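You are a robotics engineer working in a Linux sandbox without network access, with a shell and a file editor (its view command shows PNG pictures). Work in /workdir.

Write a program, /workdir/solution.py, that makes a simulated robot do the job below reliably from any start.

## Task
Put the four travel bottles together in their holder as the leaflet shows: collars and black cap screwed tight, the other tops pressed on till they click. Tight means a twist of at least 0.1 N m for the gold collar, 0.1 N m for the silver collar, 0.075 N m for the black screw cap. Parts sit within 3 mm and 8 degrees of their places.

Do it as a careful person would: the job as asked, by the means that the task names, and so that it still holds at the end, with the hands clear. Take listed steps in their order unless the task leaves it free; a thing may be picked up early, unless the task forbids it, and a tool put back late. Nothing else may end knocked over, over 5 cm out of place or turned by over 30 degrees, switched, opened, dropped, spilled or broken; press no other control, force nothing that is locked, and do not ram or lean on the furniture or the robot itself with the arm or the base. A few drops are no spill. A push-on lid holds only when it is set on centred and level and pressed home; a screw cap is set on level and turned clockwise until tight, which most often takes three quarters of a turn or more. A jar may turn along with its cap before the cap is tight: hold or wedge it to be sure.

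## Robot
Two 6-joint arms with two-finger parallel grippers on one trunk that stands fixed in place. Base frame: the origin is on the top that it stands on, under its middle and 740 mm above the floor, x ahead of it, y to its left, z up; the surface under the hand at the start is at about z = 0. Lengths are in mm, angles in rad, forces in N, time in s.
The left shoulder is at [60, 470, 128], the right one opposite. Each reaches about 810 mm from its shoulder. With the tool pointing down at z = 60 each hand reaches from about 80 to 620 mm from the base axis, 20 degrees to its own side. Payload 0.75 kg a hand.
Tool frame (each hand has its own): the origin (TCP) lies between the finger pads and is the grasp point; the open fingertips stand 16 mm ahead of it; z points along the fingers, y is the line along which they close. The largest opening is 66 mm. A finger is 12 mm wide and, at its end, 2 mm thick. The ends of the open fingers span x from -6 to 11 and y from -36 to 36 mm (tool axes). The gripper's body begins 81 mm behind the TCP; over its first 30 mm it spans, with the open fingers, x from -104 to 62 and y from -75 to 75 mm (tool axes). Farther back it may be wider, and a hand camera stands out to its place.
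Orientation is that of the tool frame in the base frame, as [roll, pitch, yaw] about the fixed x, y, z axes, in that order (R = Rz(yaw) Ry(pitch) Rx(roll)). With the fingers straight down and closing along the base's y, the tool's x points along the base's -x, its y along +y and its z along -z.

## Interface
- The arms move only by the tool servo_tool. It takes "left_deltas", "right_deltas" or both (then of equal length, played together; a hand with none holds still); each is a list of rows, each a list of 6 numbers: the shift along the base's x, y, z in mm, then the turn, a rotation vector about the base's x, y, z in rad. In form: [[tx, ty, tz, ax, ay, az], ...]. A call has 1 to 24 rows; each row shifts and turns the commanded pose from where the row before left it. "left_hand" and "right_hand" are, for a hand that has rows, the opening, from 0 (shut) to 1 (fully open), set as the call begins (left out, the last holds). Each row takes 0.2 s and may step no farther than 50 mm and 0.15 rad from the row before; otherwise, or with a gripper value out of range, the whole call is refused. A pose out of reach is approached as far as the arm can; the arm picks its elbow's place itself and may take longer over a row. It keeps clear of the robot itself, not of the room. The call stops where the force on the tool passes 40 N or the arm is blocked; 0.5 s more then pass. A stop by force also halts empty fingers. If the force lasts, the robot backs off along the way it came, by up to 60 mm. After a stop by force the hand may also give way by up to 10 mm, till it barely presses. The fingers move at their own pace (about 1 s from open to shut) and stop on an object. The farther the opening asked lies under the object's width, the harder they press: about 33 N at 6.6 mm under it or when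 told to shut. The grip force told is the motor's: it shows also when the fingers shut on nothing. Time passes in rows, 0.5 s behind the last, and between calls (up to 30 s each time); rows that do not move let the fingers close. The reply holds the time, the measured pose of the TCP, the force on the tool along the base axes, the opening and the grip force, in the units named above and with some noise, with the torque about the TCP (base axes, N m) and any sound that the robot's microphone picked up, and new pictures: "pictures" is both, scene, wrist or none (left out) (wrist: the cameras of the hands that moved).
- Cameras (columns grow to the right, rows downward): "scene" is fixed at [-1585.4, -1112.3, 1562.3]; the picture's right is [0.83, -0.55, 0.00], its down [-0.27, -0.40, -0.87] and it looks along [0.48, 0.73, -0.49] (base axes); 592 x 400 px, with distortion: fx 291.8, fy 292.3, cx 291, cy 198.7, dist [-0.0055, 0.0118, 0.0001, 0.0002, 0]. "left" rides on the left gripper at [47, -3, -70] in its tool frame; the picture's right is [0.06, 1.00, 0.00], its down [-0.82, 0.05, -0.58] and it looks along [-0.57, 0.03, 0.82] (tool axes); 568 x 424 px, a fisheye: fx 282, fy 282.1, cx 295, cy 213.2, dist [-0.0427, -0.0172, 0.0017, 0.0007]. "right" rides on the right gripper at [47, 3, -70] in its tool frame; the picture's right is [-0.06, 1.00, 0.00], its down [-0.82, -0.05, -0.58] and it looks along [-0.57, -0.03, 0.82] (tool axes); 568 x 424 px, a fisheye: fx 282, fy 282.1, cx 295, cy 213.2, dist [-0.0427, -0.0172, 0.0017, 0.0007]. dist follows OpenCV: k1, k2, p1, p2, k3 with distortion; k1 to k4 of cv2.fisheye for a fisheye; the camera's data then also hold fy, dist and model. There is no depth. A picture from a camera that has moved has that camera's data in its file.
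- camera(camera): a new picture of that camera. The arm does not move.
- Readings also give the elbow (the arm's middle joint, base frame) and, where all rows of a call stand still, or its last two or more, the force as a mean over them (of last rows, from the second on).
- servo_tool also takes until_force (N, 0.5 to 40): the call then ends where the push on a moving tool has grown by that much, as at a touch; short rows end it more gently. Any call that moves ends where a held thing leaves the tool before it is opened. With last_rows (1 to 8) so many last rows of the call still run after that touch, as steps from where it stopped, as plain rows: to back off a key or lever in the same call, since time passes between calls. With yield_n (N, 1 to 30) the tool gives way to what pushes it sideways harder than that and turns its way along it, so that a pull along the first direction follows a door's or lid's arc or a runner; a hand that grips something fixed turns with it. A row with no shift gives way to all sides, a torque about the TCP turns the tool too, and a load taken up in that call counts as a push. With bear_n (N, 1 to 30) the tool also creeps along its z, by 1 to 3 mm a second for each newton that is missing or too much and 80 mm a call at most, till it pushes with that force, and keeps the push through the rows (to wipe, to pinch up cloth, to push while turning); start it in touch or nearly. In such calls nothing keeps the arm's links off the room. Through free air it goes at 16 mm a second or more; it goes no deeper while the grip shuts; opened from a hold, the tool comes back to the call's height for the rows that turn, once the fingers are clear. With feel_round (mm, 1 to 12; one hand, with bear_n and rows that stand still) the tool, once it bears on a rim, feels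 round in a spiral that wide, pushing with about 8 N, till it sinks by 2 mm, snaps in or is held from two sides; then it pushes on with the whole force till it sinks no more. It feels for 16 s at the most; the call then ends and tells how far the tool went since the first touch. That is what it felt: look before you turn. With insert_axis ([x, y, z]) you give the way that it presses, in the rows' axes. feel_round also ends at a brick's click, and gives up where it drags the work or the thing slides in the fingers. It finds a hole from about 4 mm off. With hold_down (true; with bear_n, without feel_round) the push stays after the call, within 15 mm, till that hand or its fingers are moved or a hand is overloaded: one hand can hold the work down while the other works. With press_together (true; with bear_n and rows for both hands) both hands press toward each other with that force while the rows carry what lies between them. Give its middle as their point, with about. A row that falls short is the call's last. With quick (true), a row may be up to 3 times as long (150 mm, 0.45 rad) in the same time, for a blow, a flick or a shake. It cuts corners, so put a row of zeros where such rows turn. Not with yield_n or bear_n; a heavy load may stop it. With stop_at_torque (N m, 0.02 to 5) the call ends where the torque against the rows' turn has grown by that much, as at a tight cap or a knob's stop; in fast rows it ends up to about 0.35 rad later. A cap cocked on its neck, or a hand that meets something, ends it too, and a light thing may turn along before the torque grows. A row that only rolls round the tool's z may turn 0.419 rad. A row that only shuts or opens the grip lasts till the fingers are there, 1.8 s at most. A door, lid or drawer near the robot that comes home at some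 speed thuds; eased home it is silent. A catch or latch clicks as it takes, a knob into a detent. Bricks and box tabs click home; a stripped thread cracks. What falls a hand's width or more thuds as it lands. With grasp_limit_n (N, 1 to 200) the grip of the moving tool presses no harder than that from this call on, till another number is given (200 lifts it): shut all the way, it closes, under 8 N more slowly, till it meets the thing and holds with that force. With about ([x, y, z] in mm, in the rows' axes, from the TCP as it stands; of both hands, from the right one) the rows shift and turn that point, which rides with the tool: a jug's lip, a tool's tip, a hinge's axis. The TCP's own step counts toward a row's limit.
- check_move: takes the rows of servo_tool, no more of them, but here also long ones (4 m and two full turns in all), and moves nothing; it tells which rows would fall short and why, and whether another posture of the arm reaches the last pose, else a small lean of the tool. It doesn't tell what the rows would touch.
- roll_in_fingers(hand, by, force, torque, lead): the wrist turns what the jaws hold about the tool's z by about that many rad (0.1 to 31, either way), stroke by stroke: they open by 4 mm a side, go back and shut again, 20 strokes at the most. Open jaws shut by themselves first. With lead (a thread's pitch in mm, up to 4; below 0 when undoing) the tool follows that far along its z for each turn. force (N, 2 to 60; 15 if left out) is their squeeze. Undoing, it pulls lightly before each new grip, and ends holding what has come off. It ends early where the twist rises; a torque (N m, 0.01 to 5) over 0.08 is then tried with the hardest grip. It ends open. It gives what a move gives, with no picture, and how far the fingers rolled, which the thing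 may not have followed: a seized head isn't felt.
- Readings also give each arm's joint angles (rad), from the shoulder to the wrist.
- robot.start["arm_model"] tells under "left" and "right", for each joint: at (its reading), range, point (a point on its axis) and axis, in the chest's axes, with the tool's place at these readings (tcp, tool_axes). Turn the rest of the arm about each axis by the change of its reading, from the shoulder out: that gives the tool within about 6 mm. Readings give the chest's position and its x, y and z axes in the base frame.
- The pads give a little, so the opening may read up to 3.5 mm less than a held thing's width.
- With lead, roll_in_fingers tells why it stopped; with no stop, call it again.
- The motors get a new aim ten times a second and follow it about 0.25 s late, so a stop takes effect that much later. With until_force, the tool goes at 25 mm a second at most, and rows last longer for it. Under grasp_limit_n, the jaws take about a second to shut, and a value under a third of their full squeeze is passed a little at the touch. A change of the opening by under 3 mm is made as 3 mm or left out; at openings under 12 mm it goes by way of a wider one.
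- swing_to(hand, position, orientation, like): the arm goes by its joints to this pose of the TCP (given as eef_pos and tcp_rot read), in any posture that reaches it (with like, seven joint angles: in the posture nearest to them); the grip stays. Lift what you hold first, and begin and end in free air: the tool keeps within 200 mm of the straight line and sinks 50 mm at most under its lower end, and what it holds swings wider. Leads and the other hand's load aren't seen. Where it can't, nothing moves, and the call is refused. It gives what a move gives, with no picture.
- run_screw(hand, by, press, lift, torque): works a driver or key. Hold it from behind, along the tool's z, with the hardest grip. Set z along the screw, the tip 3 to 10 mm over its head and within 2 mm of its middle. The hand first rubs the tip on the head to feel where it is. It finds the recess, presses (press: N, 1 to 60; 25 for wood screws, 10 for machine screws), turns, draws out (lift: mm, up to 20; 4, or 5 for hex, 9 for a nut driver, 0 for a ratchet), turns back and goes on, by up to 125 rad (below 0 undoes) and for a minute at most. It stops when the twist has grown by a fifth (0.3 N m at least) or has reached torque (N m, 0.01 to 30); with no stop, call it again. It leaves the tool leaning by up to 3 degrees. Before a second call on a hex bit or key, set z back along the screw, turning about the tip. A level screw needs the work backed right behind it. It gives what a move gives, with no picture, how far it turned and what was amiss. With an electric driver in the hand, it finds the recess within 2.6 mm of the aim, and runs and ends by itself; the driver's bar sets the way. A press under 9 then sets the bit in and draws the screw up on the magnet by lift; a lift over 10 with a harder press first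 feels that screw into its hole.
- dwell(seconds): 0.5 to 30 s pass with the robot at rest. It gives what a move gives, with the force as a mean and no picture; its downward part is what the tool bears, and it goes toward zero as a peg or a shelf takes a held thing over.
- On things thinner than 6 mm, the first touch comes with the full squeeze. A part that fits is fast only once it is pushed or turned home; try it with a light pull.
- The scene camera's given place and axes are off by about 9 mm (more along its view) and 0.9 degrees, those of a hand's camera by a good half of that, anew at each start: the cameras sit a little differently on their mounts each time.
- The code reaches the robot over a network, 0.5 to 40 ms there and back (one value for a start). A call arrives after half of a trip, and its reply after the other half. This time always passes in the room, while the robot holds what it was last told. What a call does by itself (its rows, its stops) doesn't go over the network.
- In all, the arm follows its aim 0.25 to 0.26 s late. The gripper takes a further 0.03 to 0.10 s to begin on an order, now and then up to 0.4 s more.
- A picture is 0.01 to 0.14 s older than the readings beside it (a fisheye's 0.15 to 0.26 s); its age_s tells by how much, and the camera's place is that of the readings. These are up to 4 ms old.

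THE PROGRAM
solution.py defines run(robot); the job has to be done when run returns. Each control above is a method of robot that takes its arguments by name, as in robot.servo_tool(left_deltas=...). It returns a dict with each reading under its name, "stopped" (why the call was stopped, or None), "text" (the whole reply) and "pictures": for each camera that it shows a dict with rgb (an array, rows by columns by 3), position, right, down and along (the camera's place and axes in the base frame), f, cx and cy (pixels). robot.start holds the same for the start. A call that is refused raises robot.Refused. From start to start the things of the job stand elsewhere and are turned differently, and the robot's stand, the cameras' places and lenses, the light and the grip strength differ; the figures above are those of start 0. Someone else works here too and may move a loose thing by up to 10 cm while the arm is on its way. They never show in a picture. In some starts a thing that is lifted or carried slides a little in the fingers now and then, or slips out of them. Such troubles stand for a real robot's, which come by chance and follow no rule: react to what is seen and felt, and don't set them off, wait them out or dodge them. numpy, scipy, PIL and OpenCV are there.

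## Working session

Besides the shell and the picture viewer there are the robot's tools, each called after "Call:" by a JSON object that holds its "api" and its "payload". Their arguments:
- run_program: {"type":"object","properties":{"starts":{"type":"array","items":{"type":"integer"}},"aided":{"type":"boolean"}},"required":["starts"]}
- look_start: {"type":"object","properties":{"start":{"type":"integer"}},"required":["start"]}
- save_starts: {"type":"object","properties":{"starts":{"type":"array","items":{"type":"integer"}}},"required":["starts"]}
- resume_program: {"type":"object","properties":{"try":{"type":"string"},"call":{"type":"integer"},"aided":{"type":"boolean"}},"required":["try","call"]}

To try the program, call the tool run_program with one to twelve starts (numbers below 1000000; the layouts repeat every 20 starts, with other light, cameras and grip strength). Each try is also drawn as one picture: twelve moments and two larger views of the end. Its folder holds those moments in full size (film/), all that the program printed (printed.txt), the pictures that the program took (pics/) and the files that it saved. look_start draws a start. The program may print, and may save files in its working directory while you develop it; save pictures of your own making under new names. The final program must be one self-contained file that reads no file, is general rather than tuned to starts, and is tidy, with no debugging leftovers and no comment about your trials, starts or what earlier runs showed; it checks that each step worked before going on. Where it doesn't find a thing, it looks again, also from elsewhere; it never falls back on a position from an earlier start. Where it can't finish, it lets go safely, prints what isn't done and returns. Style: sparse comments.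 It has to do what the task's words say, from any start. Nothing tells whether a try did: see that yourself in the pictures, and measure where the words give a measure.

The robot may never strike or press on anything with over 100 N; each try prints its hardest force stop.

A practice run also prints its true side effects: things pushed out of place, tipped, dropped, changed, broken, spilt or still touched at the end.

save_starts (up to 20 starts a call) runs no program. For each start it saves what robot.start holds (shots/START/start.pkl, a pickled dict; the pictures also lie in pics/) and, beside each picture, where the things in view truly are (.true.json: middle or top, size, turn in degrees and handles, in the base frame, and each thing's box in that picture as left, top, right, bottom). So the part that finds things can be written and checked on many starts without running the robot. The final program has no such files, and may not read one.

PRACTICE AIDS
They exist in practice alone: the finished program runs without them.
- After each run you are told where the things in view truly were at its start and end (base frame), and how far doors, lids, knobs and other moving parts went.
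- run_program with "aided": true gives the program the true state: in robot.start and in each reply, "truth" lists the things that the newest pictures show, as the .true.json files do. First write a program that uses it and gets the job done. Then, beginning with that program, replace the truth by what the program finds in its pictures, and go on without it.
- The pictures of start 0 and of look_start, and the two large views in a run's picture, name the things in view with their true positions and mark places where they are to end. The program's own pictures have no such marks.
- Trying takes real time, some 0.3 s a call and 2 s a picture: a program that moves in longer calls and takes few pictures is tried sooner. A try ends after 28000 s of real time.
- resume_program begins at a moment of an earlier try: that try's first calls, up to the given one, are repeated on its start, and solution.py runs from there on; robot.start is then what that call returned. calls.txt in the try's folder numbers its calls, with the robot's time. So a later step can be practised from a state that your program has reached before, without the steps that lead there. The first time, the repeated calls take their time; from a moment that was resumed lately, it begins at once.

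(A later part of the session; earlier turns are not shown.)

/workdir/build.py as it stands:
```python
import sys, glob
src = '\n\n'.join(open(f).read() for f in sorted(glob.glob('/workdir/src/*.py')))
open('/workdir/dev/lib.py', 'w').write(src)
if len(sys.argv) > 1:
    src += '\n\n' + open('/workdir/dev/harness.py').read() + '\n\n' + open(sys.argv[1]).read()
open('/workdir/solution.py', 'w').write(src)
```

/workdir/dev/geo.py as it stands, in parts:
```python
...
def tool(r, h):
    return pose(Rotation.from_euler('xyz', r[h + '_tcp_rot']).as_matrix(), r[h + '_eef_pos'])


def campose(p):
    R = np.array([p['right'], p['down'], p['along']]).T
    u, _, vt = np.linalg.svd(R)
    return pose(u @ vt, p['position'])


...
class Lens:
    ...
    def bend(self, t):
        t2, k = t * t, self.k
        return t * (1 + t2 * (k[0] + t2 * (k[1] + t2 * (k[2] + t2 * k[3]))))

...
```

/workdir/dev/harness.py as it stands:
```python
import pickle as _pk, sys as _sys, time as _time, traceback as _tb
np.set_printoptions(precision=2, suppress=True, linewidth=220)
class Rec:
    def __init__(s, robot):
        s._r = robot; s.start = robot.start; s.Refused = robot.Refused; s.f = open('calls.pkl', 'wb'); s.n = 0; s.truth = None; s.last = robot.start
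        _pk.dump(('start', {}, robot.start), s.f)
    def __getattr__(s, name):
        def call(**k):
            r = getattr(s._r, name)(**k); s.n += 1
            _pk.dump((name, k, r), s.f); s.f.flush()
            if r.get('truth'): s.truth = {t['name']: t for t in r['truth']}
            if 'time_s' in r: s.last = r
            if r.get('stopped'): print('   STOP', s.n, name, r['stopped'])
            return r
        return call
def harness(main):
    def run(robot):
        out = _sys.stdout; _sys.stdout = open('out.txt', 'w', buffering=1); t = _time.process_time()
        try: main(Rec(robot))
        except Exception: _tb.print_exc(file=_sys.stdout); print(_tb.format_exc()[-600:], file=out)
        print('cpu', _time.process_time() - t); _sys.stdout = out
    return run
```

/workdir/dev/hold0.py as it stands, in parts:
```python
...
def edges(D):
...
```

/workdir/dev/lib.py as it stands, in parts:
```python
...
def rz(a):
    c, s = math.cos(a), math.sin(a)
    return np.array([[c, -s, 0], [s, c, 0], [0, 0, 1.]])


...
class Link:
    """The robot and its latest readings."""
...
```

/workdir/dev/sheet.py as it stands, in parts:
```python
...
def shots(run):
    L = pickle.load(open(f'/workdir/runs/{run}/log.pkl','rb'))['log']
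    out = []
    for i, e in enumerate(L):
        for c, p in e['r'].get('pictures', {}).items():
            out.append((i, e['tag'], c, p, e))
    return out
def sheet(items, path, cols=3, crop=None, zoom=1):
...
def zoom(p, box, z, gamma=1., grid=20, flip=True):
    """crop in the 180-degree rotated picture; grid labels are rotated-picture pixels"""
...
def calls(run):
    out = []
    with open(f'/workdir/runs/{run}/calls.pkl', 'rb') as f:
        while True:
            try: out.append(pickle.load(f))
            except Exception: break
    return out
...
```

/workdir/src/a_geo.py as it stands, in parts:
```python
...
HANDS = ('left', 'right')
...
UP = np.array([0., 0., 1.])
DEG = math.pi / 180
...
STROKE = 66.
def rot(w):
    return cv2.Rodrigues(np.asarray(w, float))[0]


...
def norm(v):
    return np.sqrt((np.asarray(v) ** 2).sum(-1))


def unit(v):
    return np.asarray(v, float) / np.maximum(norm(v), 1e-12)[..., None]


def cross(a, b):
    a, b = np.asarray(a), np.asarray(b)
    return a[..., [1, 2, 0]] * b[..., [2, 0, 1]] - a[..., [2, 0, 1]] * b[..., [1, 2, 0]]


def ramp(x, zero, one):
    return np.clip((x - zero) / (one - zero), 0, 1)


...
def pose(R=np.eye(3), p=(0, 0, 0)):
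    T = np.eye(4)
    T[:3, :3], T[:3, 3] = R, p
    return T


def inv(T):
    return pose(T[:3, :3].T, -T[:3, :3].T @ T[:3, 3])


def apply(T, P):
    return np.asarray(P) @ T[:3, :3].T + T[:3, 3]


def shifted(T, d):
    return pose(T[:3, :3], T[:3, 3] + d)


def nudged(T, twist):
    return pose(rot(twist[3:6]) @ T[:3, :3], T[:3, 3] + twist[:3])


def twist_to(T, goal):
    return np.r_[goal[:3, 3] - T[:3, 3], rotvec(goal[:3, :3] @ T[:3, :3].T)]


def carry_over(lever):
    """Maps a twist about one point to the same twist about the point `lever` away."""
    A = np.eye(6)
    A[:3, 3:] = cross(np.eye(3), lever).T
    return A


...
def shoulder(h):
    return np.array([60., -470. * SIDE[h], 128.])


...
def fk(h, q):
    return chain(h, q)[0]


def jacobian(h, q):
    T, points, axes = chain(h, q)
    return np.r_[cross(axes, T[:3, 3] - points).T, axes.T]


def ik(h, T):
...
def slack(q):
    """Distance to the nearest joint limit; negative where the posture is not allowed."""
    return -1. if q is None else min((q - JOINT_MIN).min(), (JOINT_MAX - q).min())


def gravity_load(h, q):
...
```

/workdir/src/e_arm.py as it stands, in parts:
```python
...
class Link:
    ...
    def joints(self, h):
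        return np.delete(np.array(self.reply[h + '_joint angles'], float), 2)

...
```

```bash
cd /workdir; cat > src/b_shapes.py <<'E'
# ---------------------------------------------------------------- shapes

# Colours relative to the table's grey: hue and its spread (degrees), saturation range, brightness range.
LOOKS = {
    'blue': (225, 22, .40, 2, .12, 9), 'green': (130, 35, .35, 2, .10, 9), 'orange': (22, 10, .68, 2, .25, 9),
    'magenta': (340, 14, .50, 2, .25, 9), 'red': (3, 12, .55, 2, .25, 9), 'gold': (42, 13, .62, 2, .15, 9),
    'pink': (346, 20, .25, 2, .35, 9), 'wood': (35, 10, .25, .72, .30, 9), 'black': (0, 999, -1, .35, -1, .58),
    'white': (0, 999, -1, .22, .62, 9), 'silver': (0, 999, -1, .40, .12, 9)}
LOOK_NAMES = list(LOOKS)
LOOK_TABLE = np.array(list(LOOKS.values()), np.float32)
OUTLINE, CREASE, RIM = range(3)


def edge_points(a, b, n1, n2, kind, look):
    """Rows of: point, tangent, the two face normals, length, kind of edge, look."""
    length = norm(b - a)
    n = max(1, round(length / 1.5))
    rest = np.r_[(b - a) / length, n1, n2, length / n, kind, LOOK_NAMES.index(look)]
    return np.c_[a + np.outer((np.arange(n) + .5) / n, b - a), np.tile(rest, (n, 1))]


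class Solid:
    """A convex piece. Without a look it only hides and obstructs."""

    def __init__(self, points, look=None):
        points = np.array(points, float)
        hull = ConvexHull(points)
        self.planes = np.unique(hull.equations.round(4), axis=0)
        self.corners = points[hull.vertices]
        self.centre = (points.min(0) + points.max(0)) / 2
        self.radius = norm(points - self.centre).max()
        self.edges = []
        normals = hull.equations[:, :3]
        for i, k in np.argwhere(hull.neighbors > np.arange(len(normals))[:, None]) if look else ():
            n1, n2 = sorted((normals[i], normals[hull.neighbors[i, k]]), key=lambda n: -n[2])
            if n1 @ n2 < .9999:
                a, b = points[np.delete(hull.simplices[i], k)]
                self.edges.append(edge_points(a, b, n1, n2, CREASE if look == 'wood' and n1[2] > .9 else OUTLINE, look))


class Shape:
    def __init__(self, *solids, rims=()):
        self.solids = solids
        self.edges = np.vstack([np.zeros((0, 15))] + [e for s in solids for e in s.edges] + list(rims))
        self.corners = np.vstack([s.corners for s in solids])
        self.low, self.high = self.corners.min(0), self.corners.max(0)
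        self.centre = (self.low + self.high) / 2
        self.radius = norm(self.corners - self.centre).max()

    def distance(self, points):
        return np.min([(points @ s.planes[:, :3].T + s.planes[:, 3]).max(1) for s in self.solids], 0)


def ring(z, half, corner=None, n=24):
    corner = half if corner is None else corner
    angle = (np.arange(n) + .5) * 2 * math.pi / n
    around = np.c_[np.cos(angle), np.sin(angle)]
    return np.c_[np.sign(around) * (half - corner) + around * corner * 1.004, np.full(n, z)]


def turned(look, *rings, n=24):
    return Solid(np.vstack([ring(*r, n=n) for r in rings]), look)


def box(x, y, z, look=None):
    return Solid([(a, b, c) for a in x for b in y for c in z], look)


def opening(points, normal, look):
    points = np.array(points, float)
    return np.vstack([edge_points(a, b, normal, points.mean(0) - (a + b) / 2, RIM, look)
                      for a, b in zip(points, np.roll(points, 1, 0))])


def square(y, half, z):
    return [(-half, y - half, z), (half, y - half, z), (half, y + half, z), (-half, y + half, z)]


def bottle(look, half, corner, shoulder_z, slope, top, neck, height):
    return Shape(turned(look, (0, half - 1, corner - .5), (1, half, corner), (shoulder_z, half, corner),
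                        (shoulder_z + slope, top, min(top, corner + 2))),
                 turned(look, (shoulder_z + slope, neck), (height, neck)))


def finger(side):
    frame = [(-1.8, 0, 18), (7.5, 0, 18), (-1.8, 1, 18), (7.5, 1, 18), (-27, 7, -51), (-27, 27, -51), (-22, 24, -36),
             (27, 7, -50), (27, 27, -50), (20, 24, -37), (-24, 7.4, -57), (25, 7.4, -57), (-24, 27, -57), (25, 27, -57)]
    return Shape(Solid(np.array(frame) * [1, side, 1]), box((-18.5, 18.5), (7.4 * side, 27.5 * side), (-82, -55)))


JAW_EDGES = np.array([
    [-2.6, .2, 16, -26, 6.9, -48, -1, 0, 0], [-1.2, 0, 18.4, 6.8, 0, 18.4, 0, -1, 1],
    [8, 1.8, 16, 17.5, 20, -27, 1, 1, 0], [-18.5, 7.4, -58, -18.5, 7.7, -63, -1, 0, 0],
    [0, 7.3, -52.7, 14, 7.4, -52.6, 0, 0, 1], [12, 5.2, -43, 17, 6.4, -48.5, -1, 0, -1]])


def open_jaws(edges):
    rims = []
    for side in (1, -1):
        for a, b, outward in edges.reshape(-1, 3, 3) * [1, side, 1]:
            apart = np.array([0, side * STROKE / 2, 0])
            rims.append(edge_points(a + apart, b + apart, np.array([1, -side, -1]), outward, RIM, 'black'))
    return Shape(box((-1, 1), (-1, 1), (-91, -89)), rims=rims)
E
cat > src/c_view.py <<'E'
# ---------------------------------------------------------------- pictures

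class Lens:
    def __init__(self, picture):
        self.f = np.array([picture['f'], picture['fy']])
        self.c = np.array([picture['cx'], picture['cy']])
        self.k = np.array(picture['dist'][:4], float)
        self.size = np.array(picture['rgb'].shape[1::-1])

    def project(self, P):
        r = np.hypot(P[..., 0], P[..., 1]) + 1e-9
        angle = np.arctan2(r, P[..., 2])
        t2, k = np.minimum(angle, 1.2) ** 2, self.k
        bent = angle * (1 + t2 * (k[0] + t2 * (k[1] + t2 * (k[2] + t2 * k[3]))))
        return P[..., :2] * (bent / r)[..., None] * self.f + self.c

    def shows(self, uv, margin=4):
        return ((uv > margin) & (uv < self.size - 1 - margin)).all(-1) & (norm(uv - self.c) < .96 * self.f[0] - margin)


def sample(image, uv, how=cv2.INTER_LINEAR):
    uv = uv.astype(np.float32)
    return cv2.remap(image, uv[..., 0], uv[..., 1], how)


def likeness(hsv, look):
    """0 to 1: how well colours suit a look (a row of LOOK_TABLE, or one row for each row of colours)."""
    hue, spread, s_low, s_high, v_low, v_high = np.asarray(look, np.float32).T[..., None]
    h, s, v = hsv[..., 0], hsv[..., 1], hsv[..., 2]
    off = abs((h - hue + 180) % 360 - 180)
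    worst = np.minimum.reduce([(spread - off) / 6, (s - s_low) / .12, (s_high - s) / .12,
                               (v - v_low) / .12, (v_high - v) / .12])
    return np.clip(worst + .5, 0, 1)


def to_hsv(colours):
    return cv2.cvtColor(np.maximum(colours, 0).astype(np.float32), cv2.COLOR_RGB2HSV)


class View:
    """A hand camera's picture with the readings of its moment."""

    def __init__(self, picture, h, joints, openings):
        self.rgb, self.lens, self.h, self.joints, self.openings = picture['rgb'], Lens(picture), h, joints, openings
        self.grey = np.full(3, 160, np.float32)

    def balance(self, camera, fallback):
        x, y = np.meshgrid(np.arange(90., 480, 8), np.arange(-500., 500, 8))
        P = apply(inv(camera), np.dstack([x, y, 0 * x]))
        uv = self.lens.project(P)
        colours, seen = sample(self.rgb, uv).astype(np.float32), self.lens.shows(uv, 30)
        level = colours.max(2)
        seen &= (level > 85) & (colours.min(2) > .8 * level)
        if seen.sum() < 40:
            self.grey = fallback
            return
        colours, weight = colours[seen], norm(P[seen]) ** -3
        order = np.argsort(colours.sum(1))
        middle = colours[order[np.searchsorted(np.cumsum(weight[order]), weight.sum() / 2)]].sum()
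        self.grey = np.median(colours[abs(colours.sum(1) / middle - 1) < .08], 0)

    def image(self):
        return cv2.GaussianBlur(self.rgb.astype(np.float32), (0, 0), .6) / self.grey


def crossings(shape, T, points, margin):
    """For sight lines to `points` (camera frame): the share of the way at which each enters the shape."""
    eye, rays = -T[:3, 3] @ T[:3, :3], points @ T[:3, :3]
    entry, directions = np.full(len(points), np.inf), unit(rays)
    for solid in shape.solids:
        to_centre = solid.centre - eye
        near = np.nonzero(to_centre @ to_centre - (directions @ to_centre) ** 2 < (solid.radius + 2 * margin) ** 2)[0]
        if len(near):
            rate = rays[near] @ solid.planes[:, :3].T + 1e-12
            t = (margin - solid.planes[:, :3] @ eye - solid.planes[:, 3]) / rate
            first, last = np.where(rate < 0, t, -np.inf).max(1), np.where(rate > 0, t, np.inf).min(1)
            entry[near] = np.minimum(entry[near], np.where((first < last) & (first > 0), first, np.inf))
    return entry


def outline(lens, shape, T, others):
    """The shape's visible edge points: pixel, normal in the picture, its rate with the pose, row in shape.edges."""
    E = shape.edges
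    toward = unit(-T[:3, 3] @ T[:3, :3] - E[:, :3])
    f1, f2, kind = (E[:, 6:9] * toward).sum(1), (E[:, 9:12] * toward).sum(1), E[:, 13]
    inner = np.where(kind == RIM, f1 > .25, (kind == CREASE) & (f1 > .1) & (f2 > .05))
    rows = np.nonzero(inner | (kind != RIM) & (f1 * f2 < 0))[0]
    P = apply(T, E[rows, :3])
    across = cross(E[rows, 3:6], toward[rows])
    pixels = E[rows, 12] * norm(across) * lens.f[0] / norm(P) * lens.shows(lens.project(P))
    tally = np.cumsum(pixels) // max(1.5, pixels.sum() / 260)
    keep = np.diff(tally, prepend=0) > 0
    rows, P, across = rows[keep], P[keep], unit(across[keep])
    E, inner = E[rows], inner[rows]
    outward = E[:, 9:12] + E[:, 6:9] * np.where(E[:, 13] == RIM, 0, np.where(inner, -1, 1))[:, None]
    across = (across * np.sign((across * outward).sum(1))[:, None]) @ T[:3, :3].T
    keep = crossings(shape, T, P + .3 * across * ~inner[:, None], 0) > np.where(inner, .99, 9)
    for other, place in others:
        keep &= crossings(other, place, P, .8) > 1 - 1.5 / norm(P)
    P, across, rows = P[keep], across[keep], rows[keep]
    uv = lens.project(P)
    along = unit(lens.project(P + .1 * E[keep, 3:6] @ T[:3, :3].T) - uv)
    normal = along[:, ::-1] * [1, -1]
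    scale = ((lens.project(P + .1 * across) - uv) * normal).sum(1) * 10
    rate = across * abs(scale)[:, None]
    return uv, normal * np.sign(scale)[:, None], np.c_[rate, cross(P - T[:3, 3], rate)], rows, inner[keep]


def probe(image, uv, normal, looks, inner, reach):
    """The likeliest edges along each normal: offsets and weights, and whether an edge could show there at all."""
    steps = np.arange(-reach - 2, reach + 2.1, .5)
    line = sample(image, uv[:, None] + steps[:, None] * normal[:, None], cv2.INTER_CUBIC)
    hsv = to_hsv(line)
    like = likeness(hsv, LOOK_TABLE[looks])
    slope = norm(line[:, 5:-3] - line[:, 3:-5])
    ratio = (hsv[:, :-8, 2] + .02) / (hsv[:, 8:, 2] + .02)
    names = np.array(LOOK_NAMES)[looks][:, None]
    differs = np.maximum(1 - like[:, 8:], np.select(
        [names == 'black', names == 'silver', names == 'white', inner[:, None] | (names == 'wood')],
        [ramp(ratio, .75, .55), .8 + 0 * ratio, ramp(ratio, .6, 1.15), ramp(ratio, 1.04, 1.14)], 0))
    weight = like[:, :-8] * differs * slope / (slope + .06) * ramp(slope, .015, .04)
    weight *= .4 + .6 * slope / (slope.max(1, keepdims=True) + 1e-6)
    weight[:, 1:-1] *= (slope[:, 1:-1] >= slope[:, :-2]) & (slope[:, 1:-1] > slope[:, 2:])
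    i, j = np.arange(len(uv))[:, None], np.argsort(-weight[:, 1:-1], axis=1)[:, :4] + 1
    before, peak, after = slope[i, j - 1], slope[i, j], slope[i, j + 1]
    offset = steps[j + 4] + np.clip(.25 * (before - after) / np.minimum(before - 2 * peak + after, -1e-6), -.5, .5)
    middle = len(steps) // 2
    return offset, weight[i, j], like[:, middle - 4], like[:, middle + 4]


class Fit:
    """A shape's pose in the camera frame, drawn onto the edges in the picture from a guess with covariance S."""

    def __init__(self, lens, image, shape, guess, S, others):
        self.quality, self.count, self.T = 0., 0, guess
        prior = np.diag(np.r_[np.zeros(6), .4, .25, .25] ** 2)
        prior[:6, :6] = S
        z, blur = np.zeros(9), None
        for _ in range(6):
            self.T, at = nudged(guess, z), np.r_[z[:6], 0, 0, 0]
            uv, normal, J, self.rows, inner = outline(lens, shape, self.T, others)
            if len(uv) < 12:
                return
            if blur is None:
                blur = float(np.clip(np.sqrt(np.percentile((J @ S * J).sum(1), 80)), .8, 10))
            J = np.c_[J, np.where(inner, 0., 1.), normal]
            looks = shape.edges[self.rows, 14].astype(int)
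            offset, weight, inside, outside = probe(image, uv, normal, looks, inner, math.ceil(2.2 * blur + 1))
            for sigma in np.maximum(blur * np.array([1, .85, .7, .55]), .7):
                miss = offset - (J @ (z - at))[:, None]
                w = weight * np.exp(-.5 * (miss / sigma) ** 2)
                total = w.sum(1)
                target = (w * offset).sum(1) / (total + 1e-9)
                trust = total / (total + .12) * min(1, 70 / len(uv)) / max(.6, .7 * sigma) ** 2
                A, b = (J.T * trust) @ J, J.T @ (trust * target)
                z = prior @ np.linalg.solve(np.eye(9) + A @ prior, b + A @ at)
            if blur <= .8 and abs(J[:, :6] @ (z - at)[:6]).max() < 1:
                break
            blur = max(.8, .45 * blur)
        gain = A[:6, 6:] @ np.linalg.inv(A[6:, 6:] + np.linalg.inv(prior[6:, 6:]))
        self.information, self.pull = A[:6, :6] - gain @ A[6:, :6], b[:6] - gain @ b[6:]
        found = ramp(weight, .03, .2) * np.exp(-.5 * ((offset - (J @ (z - at))[:, None]) / 1.1) ** 2)
        self.found, self.count = found.max(1), len(uv)
        self.quality = self.found.mean()
        self.filled = inside.mean()
        self.surprise = float(z[:6] @ np.linalg.solve(S + 1e-8 * np.eye(6), z[:6]))
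        self.uv, self.normal, self.offset = uv, normal, target
E
cat > src/d_scene.py <<'E'
# ---------------------------------------------------------------- where things and hands truly are

# For each arm: joint zeros, joint flex under load, base pose, camera mount, and what the model leaves out.
ZERO, FLEX, BASE, MOUNT, REST = slice(0, 6), slice(6, 10), slice(10, 16), slice(16, 22), slice(22, 28)
ARM_SIGMA = np.r_[np.array([1.5, 1.2, 1.2, 4, 1.5, 2.5, .4, .8, 1, 1]) * DEG, 3, 3, 2, [.4 * DEG] * 3,
                  5, 5, 5, [.9 * DEG] * 3, .7, .7, .7, [.2 * DEG] * 3]


def spread(shift, turn):
    """Covariance of a pose from its deviations in mm and degrees."""
    return np.diag(np.r_[np.broadcast_to(shift, 3), np.broadcast_to(turn, 3) * DEG] ** 2)


def both(R):
    return np.kron(np.eye(2), R)


class Body:
    """T is the pose on the table, or in the tool's frame while a hand holds it; None while it is lost."""

    def __init__(self, name, shape):
        self.name, self.shape, self.T, self.hand, self.at = name, shape, None, None, None


class Scene:
    """One Kalman filter over both arms' errors and all bodies' poses."""

    def __init__(self, link, bodies):
        self.link, self.bodies = link, bodies
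        self.at = {h: slice(28 * i, 28 * i + 28) for i, h in enumerate(HANDS)}
        for i, body in enumerate(bodies):
            body.at = slice(56 + 6 * i, 62 + 6 * i)
        self.x = np.zeros(56)
        self.P = np.diag(np.r_[ARM_SIGMA, ARM_SIGMA, np.zeros(6 * len(bodies))] ** 2)
        self.seen_from = {h: link.joints(h) for h in HANDS}
        self.mounts, self.grey = {}, {h: np.full(3, 160, np.float32) for h in HANDS}
        self.jaws = {h: Body('jaws', JAWS) for h in HANDS}
        for h in HANDS:
            picture, reply = link.reply['pictures'][h], link.reply
            u, _, vt = np.linalg.svd(np.array([picture['right'], picture['down'], picture['along']]).T)
            tool = pose(Rotation.from_euler('xyz', reply[h + '_tcp_rot']).as_matrix(), reply[h + '_eef_pos'])
            self.mounts[h] = inv(tool) @ pose(u @ vt, picture['position'])
            self.jaws[h].T, self.jaws[h].hand = np.eye(4), h

    def kept(self, h, q):
        return math.exp(-norm(q - self.seen_from[h]) / .4)

    def tool(self, h, q=None):
        """The true tool pose at these joint readings, and its rate with the state."""
        q = self.link.joints(h) if q is None else q
        x, load, kept = self.x[self.at[h]], gravity_load(h, q)[1:5], self.kept(h, q)
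        true = q + x[ZERO] + np.r_[0, x[FLEX] * load, 0]
        T, rates = shifted(fk(h, true), -shoulder(h)), jacobian(h, true)
        J = np.zeros((6, len(self.P)))
        J[:, self.at[h]] = np.c_[rates, rates[:, 1:5] * load, carry_over(T[:3, 3]), np.zeros((6, 6)), kept * np.eye(6)]
        return nudged(pose(rot(x[BASE][3:]), shoulder(h) + x[BASE][:3]) @ T, kept * x[REST]), J

    def joints_for(self, h, goal):
        """The readings at which the true tool stands at `goal`; None if out of reach."""
        x = self.x[self.at[h]]
        goal = shifted(inv(pose(rot(x[BASE][3:]), shoulder(h) + x[BASE][:3])) @ goal, shoulder(h))
        q = ik(h, goal)
        for _ in range(2):
            if q is None:
                return None
            true = ik(h, nudged(goal, -self.kept(h, q) * x[REST]))
            q = None if true is None else true - x[ZERO] - np.r_[0, x[FLEX] * gravity_load(h, q)[1:5], 0]
        return q if slack(q) > 0 else None

    def riding(self, h, q, T, at):
        tool, J = self.tool(h, q)
        J = carry_over(tool[:3, :3] @ T[:3, 3]) @ J
        if at:
            J[:, at] += both(tool[:3, :3])
        return tool @ T, J

    def mount(self, h):
        return nudged(self.mounts[h], self.x[self.at[h]][MOUNT])

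    def camera(self, view):
        first = self.at[view.h].start + MOUNT.start
        return self.riding(view.h, view.joints[view.h], self.mount(view.h), slice(first, first + 6))

    def placed(self, body, view=None):
        if body.hand:
            return self.riding(body.hand, view and view.joints[body.hand], body.T, body.at)
        J = np.zeros((6, len(self.P)))
        J[:, body.at] = np.eye(6)
        return body.T, J

    def relative(self, view, body):
        (C, JC), (T, JT) = self.camera(view), self.placed(body, view)
        return inv(C) @ T, both(C[:3, :3].T) @ (JT - carry_over(T[:3, 3] - C[:3, 3]) @ JC)

    def put(self, body, T, noise, J=None, hand=None):
        """Gives the body a new pose whose error is J times the state's error, plus noise."""
        J = np.zeros((6, len(self.P))) if J is None else J
        rows = J @ self.P
        own = rows @ J.T + noise
        self.P[body.at], self.P[:, body.at] = rows, rows.T
        self.P[body.at, body.at] = own
        body.T, body.hand = T, hand

    def put_on(self, body, parent, T, noise):
        J = carry_over(parent.T[:3, :3] @ T[:3, 3]) @ self.placed(parent)[1]
        self.put(body, parent.T @ T, noise, J)

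    def put_in_hand(self, body, h, noise):
        self.arrive(h, self.link.joints(h))
        (tool, JH), (T, JT) = self.tool(h), self.placed(body)
        J = both(tool[:3, :3].T) @ (JT - carry_over(T[:3, 3] - tool[:3, 3]) @ JH)
        self.put(body, inv(tool) @ T, noise, J, h)

    def loosen(self, body, noise):
        self.P[body.at, body.at] += noise

    def arrive(self, h, q):
        kept, first = self.kept(h, q), self.at[h].start + REST.start
        rest = slice(first, first + 6)
        self.x[rest] *= kept
        self.P[rest] *= kept
        self.P[:, rest] *= kept
        self.P[rest, rest] += np.diag((1 - kept ** 2) * ARM_SIGMA[REST] ** 2)
        self.seen_from[h] = q

    def view(self, h, picture):
        view = View(picture, h, {k: self.link.joints(k) for k in HANDS}, {k: self.link.opening(k) for k in HANDS})
        view.balance(self.camera(view)[0], self.grey[h])
        self.grey[h] = view.grey
        return view

    def hands_in(self, view):
        for h in HANDS:
            tool = self.tool(h, view.joints[h])[0]
            for side, shape in FINGERS.items():
                yield shape, tool @ pose(p=(0, side * view.openings[h] / 2, 0))
            if h != view.h:
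                yield WRIST_PARTS, tool

    def others(self, view, body=None):
        """Everything else that can be in the way of the view, in the camera's frame."""
        into = inv(self.camera(view)[0])
        shapes = [(b.shape, self.placed(b, view)[0]) for b in self.bodies if b is not body and b.T is not None]
        return [(shape, into @ T) for shape, T in shapes + list(self.hands_in(view))]

    def fit(self, view, image, body, noise=0., turn=None):
        self.arrive(view.h, view.joints[view.h])
        T, H = self.relative(view, body)
        into = both(T[:3, :3] @ body.T[:3, :3].T)
        S = H @ self.P @ H.T + into @ (noise + np.zeros((6, 6))) @ into.T
        return Fit(view.lens, image, body.shape, T, S, [] if body.shape is JAWS else self.others(view, body))

    def move_by(self, step):
        self.x = self.x + step[:56]
        for body in self.bodies:
            if body.T is not None and step[body.at].any():
                body.T = nudged(body.T, step[body.at])

    def absorb(self, view, body, fit):
        self.arrive(view.h, view.joints[view.h])
        total = np.zeros(len(self.P))
        for _ in range(4):
            T, H = self.relative(view, body)
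            PH = self.P @ H.T
            gain = PH @ np.linalg.inv(np.eye(6) + fit.information @ H @ PH)
            step = gain @ (fit.pull - fit.information @ (twist_to(fit.T, T) - H @ total)) - total
            total += step
            self.move_by(step)
            if norm((H @ step)[3:]) < .01:
                break
        self.P = self.P - gain @ fit.information @ PH.T
        self.P = (self.P + self.P.T) / 2

    def memo(self):
        return self.x.copy(), self.P.copy(), dict(self.seen_from), [(b.T, b.hand) for b in self.bodies]

    def restore(self, memo):
        self.x, self.P, self.seen_from = memo[0].copy(), memo[1].copy(), dict(memo[2])
        for body, (T, hand) in zip(self.bodies, memo[3]):
            body.T, body.hand = T, hand
E
cat > src/b_things.py <<'E'
FINGERS = {side: finger(side) for side in (1, -1)}
JAWS = open_jaws(JAW_EDGES)
WRIST_PARTS = Shape(box((-30, 45), (-75, 75), (-112, -80)), box((-104, 62), (-28, 28), (-150, -81)),
                    box((-35, 35), (-35, 35), (-215, -112)))

POCKETS = {'spray bottle': (90, 19.7), 'dropper bottle': (25.3, 16.7), 'roller bottle': (-32.5, 13.7),
           'dabber bottle': (-90, 17.7)}


def holder_shape(hx=32, hy=125, top=26, pockets=POCKETS.values()):
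    return Shape(box((-hx, hx), (-hy, hy), (0, top), 'wood'),
                 *[box((-11, 11), (s * hy, s * (hy + 22)), (0, 3)) for s in (1, -1)],
                 rims=[opening(square(y, half, top), UP, 'wood') for y, half in pockets])


def rack_shape(hx=15, hy=97, top=70, beam=10, post=10, foot=8, fx=20):
    return Shape(box((-hx, hx), (-hy, hy), (top - beam, top), 'wood'), box((-fx, fx), (-hy, hy), (0, foot), 'wood'),
                 *[box((-hx, hx), (s * (hy - post), s * hy), (foot, top - beam), 'wood') for s in (1, -1)],
                 *[box((-11, 11), (s * hy, s * (hy + 22)), (0, 3)) for s in (1, -1)])


HOLDER, RACK = holder_shape(), rack_shape()
LEAFLET = Shape(Solid([(x, y, z) for y in (-210, 210) for x, z in ((0, 0), (193, 265), (193, 0))]))
E
python build.py; cat > /tmp/v.py <<'E'
import sys; sys.path.insert(0,'/workdir/dev')
from sheet import *
S={s[0]:s for s in shots('003_start0')}
sheet([S[i] for i in (41,42,45,46,49,52)],'/tmp/s1.png',cols=3)
E
python /tmp/v.py
```

```text
(no output)
```

View /tmp/s1.png

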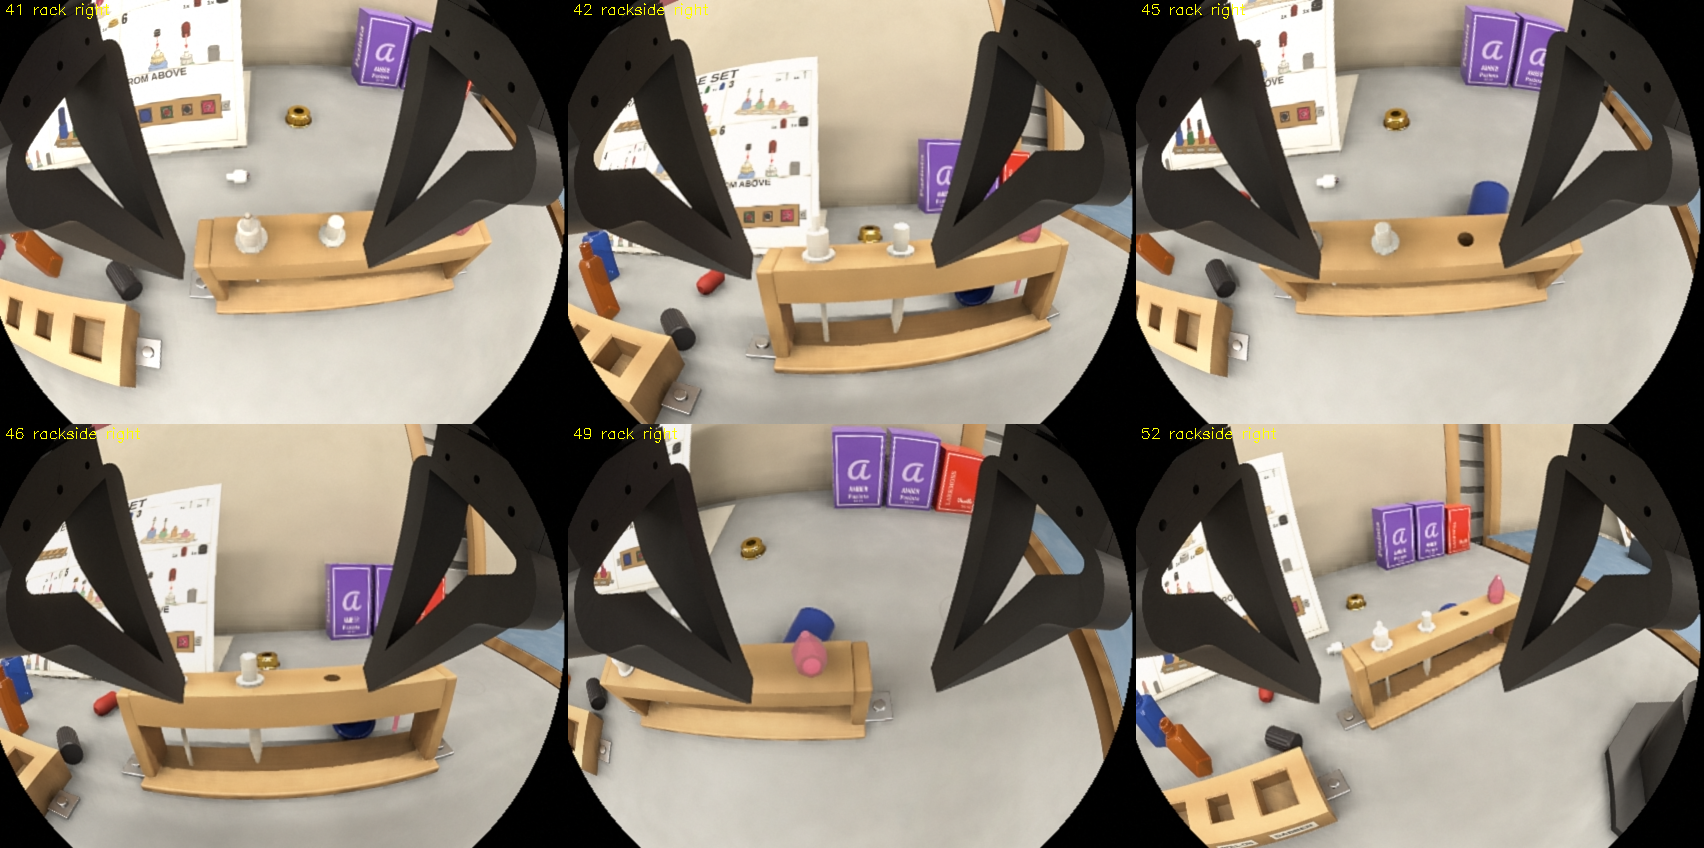

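```bash
cd /workdir; cat > src/b_things.py <<'E'
FINGERS = {side: finger(side) for side in (1, -1)}
JAWS = open_jaws(JAW_EDGES)
WRIST_PARTS = Shape(box((-30, 45), (-75, 75), (-112, -80)), box((-104, 62), (-28, 28), (-150, -81)),
                    box((-35, 35), (-35, 35), (-215, -112)))

POCKETS = {'spray bottle': (90, 19.7), 'dropper bottle': (25.3, 16.7), 'roller bottle': (-32.5, 13.7),
           'dabber bottle': (-90, 17.7)}
HOLES = {'spray pump': 67.5, 'pipette': 22.5, 'glass stopper': -67.5}


def holder_shape(hx=32, hy=125, top=26, pockets=POCKETS.values()):
    return Shape(box((-hx, hx), (-hy, hy), (0, top), 'wood'),
                 *[box((-11, 11), (s * hy, s * (hy + 22)), (0, 3)) for s in (1, -1)],
                 rims=[opening(square(y, half, top), UP, 'wood') for y, half in pockets])


def rack_shape(hx=15, hy=98, top=70, beam=20, post=8, foot=6, fx=28, hole=4):
    return Shape(box((-hx, hx), (-hy, hy), (top - beam, top), 'wood'), box((-fx, fx), (-hy, hy), (0, foot), 'wood'),
                 *[box((-hx, hx), (s * (hy - post), s * hy), (foot, top - beam), 'wood') for s in (1, -1)],
                 *[box((-11, 11), (s * hy, s * (hy + 22)), (0, 3)) for s in (1, -1)],
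                 rims=[opening(ring(top, hole) + [0, -22.5, 0], UP, 'wood')])


HOLDER, RACK = holder_shape(), rack_shape()
LEAFLET = Shape(Solid([(x, y, z) for y in (-210, 210) for x, z in ((0, 0), (193, 265), (193, 0))]))

# Plan views for the search: height, look, and rectangles (x, y, half x, half y, weight).
PLANS = {
    'holder': (26, 'wood', [(0, 0, 42, 135, -.5), (0, 0, 32, 125, 1)] + [(0, y, a, a, -1.5) for y, a in POCKETS.values()]),
    'rack': (70, 'wood', [(0, 0, 27, 110, -.6), (0, 0, 15, 98, 1)]),
    'leaflet': (0, 'white', [(-5, 0, 25, 235, -1), (10, 0, 10, 210, 1.5)])}

SHAPES = {
    'spray bottle': bottle('blue', 18, 4, 54, 6, 13, 10, 74),
    'dropper bottle': bottle('green', 15, 4, 49, 5, 11, 8, 68),
    'roller bottle': bottle('orange', 12, 3, 56, 4, 9, 7.5, 74),
    'dabber bottle': bottle('magenta', 16, 4, 35, 5, 12, 7.5, 54),
    'blue cap': Shape(turned('blue', (0, 17), (45, 17), (46, 16))),
    'gold collar': Shape(turned('gold', (0, 16.5), (2, 16.5)), turned('gold', (2, 15), (13, 15), (14, 14)),
                         rims=[opening(ring(14, 6), UP, 'gold')]),
    'red bulb': Shape(turned('red', (0, 8), (10, 9), (25, 9), (30, 7), (33, 3))),
    'black screw cap': Shape(turned('black', (0, 11), (29, 11), (30, 10))),
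    'silver collar': Shape(turned('silver', (0, 12), (13, 12), (14, 11)), rims=[opening(ring(14, 5), UP, 'silver')]),
    'spray head': Shape(turned('black', (0, 7), (13, 7), (14, 6))),
    'roller ball': Shape(turned('white', (0, 4), (8, 4)), turned('white', (8, 7), (17, 7), (19, 5.5)),
                         turned('silver', (19, 4.5), (22, 2.5), (23, 1))),
    'spray pump': Shape(turned('white', (0, 1.5), (54, 1.5), n=12), turned('white', (54, 4), (62, 4)),
                        turned('white', (62, 9), (64, 9)), turned('white', (64, 5.5), (78, 5.5)),
                        turned('white', (78, 2), (86, 2), n=12)),
    'pipette': Shape(turned('white', (0, 1), (10, 3), (58, 3), n=12), turned('white', (58, 7.5), (60, 7.5)),
                     turned('white', (60, 4.5), (74, 4.5))),
    'glass stopper': Shape(turned('pink', (0, 1.5), (34, 1.5), n=12), turned('pink', (34, 4), (42, 4)),
                           turned('pink', (42, 6), (51, 9), (62, 7), (72, 2.5)))}
E
cat > src/d_search.py <<'E'
# ---------------------------------------------------------------- finding things

CELL = 3.
GRID = np.dstack(np.meshgrid(np.arange(-45, 720, CELL), np.arange(-600, 600, CELL), indexing='ij')).astype(np.float32)


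def main_look(shape):
    return LOOK_NAMES[int(np.median(shape.edges[:, 14]))]


class Search:
    """Lays the views over one another on a level plane, leaving out what known things cover."""

    def __init__(self, scene, views):
        self.scene, self.views = scene, views
        self.cameras = [scene.camera(view)[0] for view in views]
        self.rays = {view.h: view.lens.rays(3) for view in views}
        self.free = []
        for view in views:
            self.free.append(np.ones(self.rays[view.h].shape[:2], np.uint8))
            for shape, T in scene.others(view):
                self.cover(len(self.free) - 1, shape, T)

    def cover(self, i, shape, T):
        rays = self.rays[self.views[i].h]
        self.free[i] &= np.isinf(crossings(shape, T, rays.reshape(-1, 3), 3.)).reshape(rays.shape[:2])

    def exclude(self, body):
        for i, camera in enumerate(self.cameras):
            self.cover(i, body.shape, inv(camera) @ body.T)

    def layers(self, z):
        for view, camera, free in zip(self.views, self.cameras, self.free):
            into = inv(camera).astype(np.float32)
            P = GRID @ into[:3, :2].T + (into[:3, 2] * np.float32(z) + into[:3, 3])
            uv = view.lens.project(P)
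            weight = view.lens.shows(uv) * sample(free, uv / 3, cv2.INTER_NEAREST) * (norm(P) / 300) ** -3
            yield to_hsv(sample(view.rgb, uv) / view.grey), weight

    def evidence(self, z, look, rule=None):
        """How much each cell looks like `look`, and how well it is seen."""
        total, seen = 0, 0
        for hsv, weight in self.layers(z):
            like = likeness(hsv, LOOKS[look])
            if rule:
                like = like * rule(hsv[..., 2], like * weight)
            total, seen = total + like * weight, seen + weight
        return total / (seen + .02), seen / (seen + .05)

    def fixture(self, body, scales=(1.,)):
        """The best match of the body's plan view: score, pose, scale."""
        z, look, rectangles = PLANS[body.name]
        like, seen = self.evidence(z, look, brightest if look == 'wood' else lambda v, _: ramp(v, 1.05, 1.2))
        field, best = ((2 * like - 1) * seen).astype(np.float32), (-np.inf,)
        x, y = np.meshgrid(np.arange(-70, 71, CELL), np.arange(-240, 241, CELL), indexing='ij')
        for yaw in np.arange(-10, 11, 2) * DEG:
            for scale in scales:
                u, v = (x * math.cos(yaw) + y * math.sin(yaw)) / scale, (y * math.cos(yaw) - x * math.sin(yaw)) / scale
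                plan = np.zeros(x.shape, np.float32)
                for cx, cy, hx, hy, weight in rectangles:
                    plan[(abs(u - cx) < hx) & (abs(v - cy) < hy)] = weight
                score = cv2.filter2D(field, -1, plan / abs(plan).sum(), borderType=cv2.BORDER_CONSTANT)
                if score.max() > best[0]:
                    spot = GRID[np.unravel_index(score.argmax(), score.shape)]
                    best = score.max(), pose(rz(yaw), [*spot, 0]), scale
        return best

    def spots(self, part, z, size):
        """Places that look like the part, the likeliest first."""
        look = main_look(part.shape)
        rules = {'white': lambda v, _: ramp(against_ground(v), 1.03, 1.12),
                 'silver': lambda v, _: ramp(abs(against_ground(v) - 1), .1, .25)}
        like = self.evidence(z, look, rules.get(look))[0].astype(np.float32)
        near, far = (cv2.GaussianBlur(like, (0, 0), k * size / CELL) for k in (.3, 1.))
        score = near - far
        peaks = np.argwhere((score == cv2.dilate(score, np.ones((7, 7)))) & (score > .06))
        return sorted(((score[i, j], GRID[i, j]) for i, j in peaks), key=lambda p: -p[0])


def brightest(v, weight):
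    strong = weight > .1 * weight.max()
    return ramp(v / np.percentile(v[strong], 80), .65, .8) if strong.any() else 0


def against_ground(v):
    return v * 128 / np.maximum(cv2.medianBlur(np.clip(v * 128, 0, 255).astype(np.uint8), 19), 1)
E
python - <<'E'
s=open('/workdir/src/c_view.py').read()
s=s.replace('''    def project(self, P):
        r = np.hypot(P[..., 0], P[..., 1]) + 1e-9
        angle = np.arctan2(r, P[..., 2])
        t2, k = np.minimum(angle, 1.2) ** 2, self.k
        bent = angle * (1 + t2 * (k[0] + t2 * (k[1] + t2 * (k[2] + t2 * k[3]))))
        return P[..., :2] * (bent / r)[..., None] * self.f + self.c
''','''    def bend(self, angle):
        t2, k = np.minimum(angle, 1.2) ** 2, self.k
        return angle * (1 + t2 * (k[0] + t2 * (k[1] + t2 * (k[2] + t2 * k[3]))))

    def project(self, P):
        r = np.hypot(P[..., 0], P[..., 1]) + 1e-9
        return P[..., :2] * (self.bend(np.arctan2(r, P[..., 2])) / r)[..., None] * self.f + self.c

    def rays(self, step):
        flat = (np.dstack(np.meshgrid(*[np.arange(0, n + step, step) for n in self.size])) - self.c) / self.f
        angles = np.linspace(0, 1.6, 300)
        angle = np.interp(norm(flat), self.bend(angles), angles)[..., None]
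        return np.dstack([unit(flat) * np.sin(angle), np.cos(angle)])
''').replace("self.k = np.array(picture['dist'][:4], float)","self.k = [float(k) for k in picture['dist']]").replace("np.array([picture['f'], picture['fy']])","np.array([picture['f'], picture['fy']], np.float32)").replace("np.array([picture['cx'], picture['cy']])","np.array([picture['cx'], picture['cy']], np.float32)")
open('/workdir/src/c_view.py','w').write(s)
E
python build.py
cat > dev/rp.py <<'E'
import sys, json, time, pickle; sys.path.insert(0,'/workdir/dev')
from lib import *
import lib
from sheet import calls, pics, zoom
np.set_printoptions(precision=2,suppress=True,linewidth=220)
class Fake:
    def __init__(s,start): s.start=start
def load(run, make=None):
    import os
    if os.path.exists(f'/workdir/runs/{run}/log.pkl'):
        d=pickle.load(open(f'/workdir/runs/{run}/log.pkl','rb')); R=[d['start']]+[e['r'] for e in d['log']]; off=-1
    else: R=[c[2] for c in calls(run)]; off=0
    link=Link(Fake(R[0]))
    B=make() if make else [Body('holder',HOLDER),Body('rack',RACK),Body('leaflet',LEAFLET)]+[Body(n,s) for n,s in SHAPES.items()]
    sc=Scene(link,B); V=[]; truth={}
    for i,r in enumerate(R):
        if 'time_s' in r: link.reply=r
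        for t in r.get('truth') or []: truth.setdefault(t['name'],t)
        for h,p in r.get('pictures',{}).items():
            if h!='scene': v=sc.view(h,p); v.idx=i+off; v.truth={t['name']:t for t in r.get('truth') or []}; V.append(v)
    return sc,V,{b.name:b for b in B},truth
def draw(sc,view,bodies,z=3,box=None,gamma=1,fits=(),pad=14):
    pts=[]
    for b in bodies:
        if b.T is None: continue
        T=sc.relative(view,b)[0]; pts.append(outline(view.lens,b.shape,T,[] if b.shape is JAWS else sc.others(view,b))[0])
    pts=np.vstack(pts+[np.zeros((0,2))]); pts=np.array([567,423])-pts
    if box is None: box=(0,0,568,424)
    elif np.isscalar(box):
        c=(pts.min(0)+pts.max(0))/2 if len(pts) else np.array([284,212]); size=int(min(424,max(30,np.ptp(pts,axis=0).max()+2*pad))) if len(pts) else 424
        x=int(np.clip(c[0]-size/2,0,568-size)); y=int(np.clip(c[1]-size/2,0,424-size)); z=box/size; box=(x,y,x+size,y+size)
    im=zoom(dict(rgb=view.rgb),box,z,gamma,grid=0)
    for p in (pts-box[:2]+.5)*z-.5: cv2.circle(im,tuple((p*16).astype(int)),16,(0,255,0),-1,cv2.LINE_AA,4)
    cv2.putText(im,f'{view.idx}{view.h[0]}',(2,12),0,.45,(0,255,255),1)
    return im
def tile(ims,path,cols):
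    h,w=max(i.shape[0] for i in ims),max(i.shape[1] for i in ims)
    ims=[cv2.copyMakeBorder(i,0,h-i.shape[0],0,w-i.shape[1],0) for i in ims]
    while len(ims)%cols: ims.append(ims[0]*0)
    cv2.imwrite(path,np.vstack([np.hstack(ims[k:k+cols]) for k in range(0,len(ims),cols)]))
def anchor(sc,V,B,verbose=False,jaws=True):
    holder=B['holder']; found=[]
    for v in V:
        s=Search(sc,[v]); score,T,scale=s.fixture(holder,(.92,1,1.08))
        if score<.3: 
            if verbose: print(v.idx,'score %.2f'%score)
            continue
        C=s.cameras[0]; T=shifted(T,(C[:3,3]-T[:3,3]-26*UP)*(1-1/scale)); G=inv(C)@T
        f=Fit(v.lens,v.image(),HOLDER,G,spread(5,3),sc.others(v))
        if verbose: print(v.idx,'score %.2f'%score,T[:2,3],scale,'q %.2f n %d'%(f.quality,f.count))
        if f.quality>.6 and f.count>100: found.append((v,holder,f))
    sc.put(holder,pose(p=[*np.median([(sc.camera(v)[0]@f.T)[:2,3] for v,b,f in found],0),0]),spread((50,50,0),(0,0,5)))
    if jaws:
      for h in HANDS:
        for v in [v for v in V if v.h==h and v.openings[h]>65][:3]:
            T,H=sc.relative(v,sc.jaws[h]); f=sc.fit(v,v.image(),sc.jaws[h])
            if verbose: print('jaws',h,'q %.2f'%f.quality,f.count,twist_to(T,f.T)*[1,1,1,57,57,57])
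            if f.quality>.5: sc.absorb(v,sc.jaws[h],f)
    P=sc.P.copy()
    for k in range(2):
        sc.P=P.copy()
        for v,b,f in found: sc.absorb(v,b,f)
    return found
E
cd dev; python - <<'E'
from rp import *
sc,V,B,tr=load('007_start3'); t=time.time()
anchor(sc,V,B,True); print(time.time()-t,B['holder'].T[:3,3]); print(sc.x[:28]/ARM_SIGMA,'\n',sc.x[28:]/ARM_SIGMA)
tile([draw(sc,v,[B['holder'],sc.jaws[v.h]],1) for v in V[2:14]],'/tmp/s1.png',3)
E
```

```text
0 score 0.69 [285.  69.] 1 q 0.91 n 249
0 score 0.69 [309.  60.] 1 q 0.93 n 250
2 score 0.24
3 score 0.62 [288.  69.] 1 q 0.89 n 227
4 score 0.71 [285.  75.] 1 q 0.82 n 255
5 score 0.36 [281.61  77.15] 0.92 q 0.90 n 258
6 score 0.09
7 score 0.14
8 score 0.19
9 score 0.31 [ 336. -201.] 1 q 0.44 n 252
11 score 0.63 [300.  60.] 1 q 0.79 n 211
12 score 0.42 [294.  60.] 1 q 0.90 n 251
13 score 0.67 [284.96  48.76] 1.08 q 0.85 n 245
14 score 0.44 [297.  63.] 1 q 0.89 n 253
15 score 0.09
16 score 0.07
17 score 0.56 [307.14  48.55] 0.92 q 0.85 n 254
18 score 0.48 [312.  57.] 1 q 0.91 n 189
jaws left q 0.91 179 [-2.6   2.33 -9.02  0.54 -0.26 -0.27]
jaws left q 0.90 179 [0. 0. 0. 0. 0. 0.]
jaws left q 0.86 179 [0. 0. 0. 0. 0. 0.]
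jaws right q 0.85 198 [ 0.5  -1.87  3.24  1.38  0.37 -0.11]
jaws right q 0.87 198 [0. 0. 0. 0. 0. 0.]
jaws right q 0.87 198 [0. 0. 0. 0. 0. 0.]
3.1918299198150635 [289.2   67.71   0.  ]
[-0.71  0.79 -0.31  0.62  1.4  -0.52 -0.37 -0.14  0.78  1.08  0.21  0.5   2.04 -0.33  1.92  0.19 -0.52  0.49  1.82 -0.41 -0.49  0.11 -0.3   0.72  0.27  0.12  0.02  0.98] 
 [-0.28 -0.29 -0.71  0.31  0.31  0.23  0.11  0.21  2.06  2.44 -0.2  -0.51  2.4  -1.21 -0.84 -0.08  0.41  0.07 -0.51  0.43 -1.48  0.4   0.64 -0.07  0.31  0.44 -1.38 -0.11]
```

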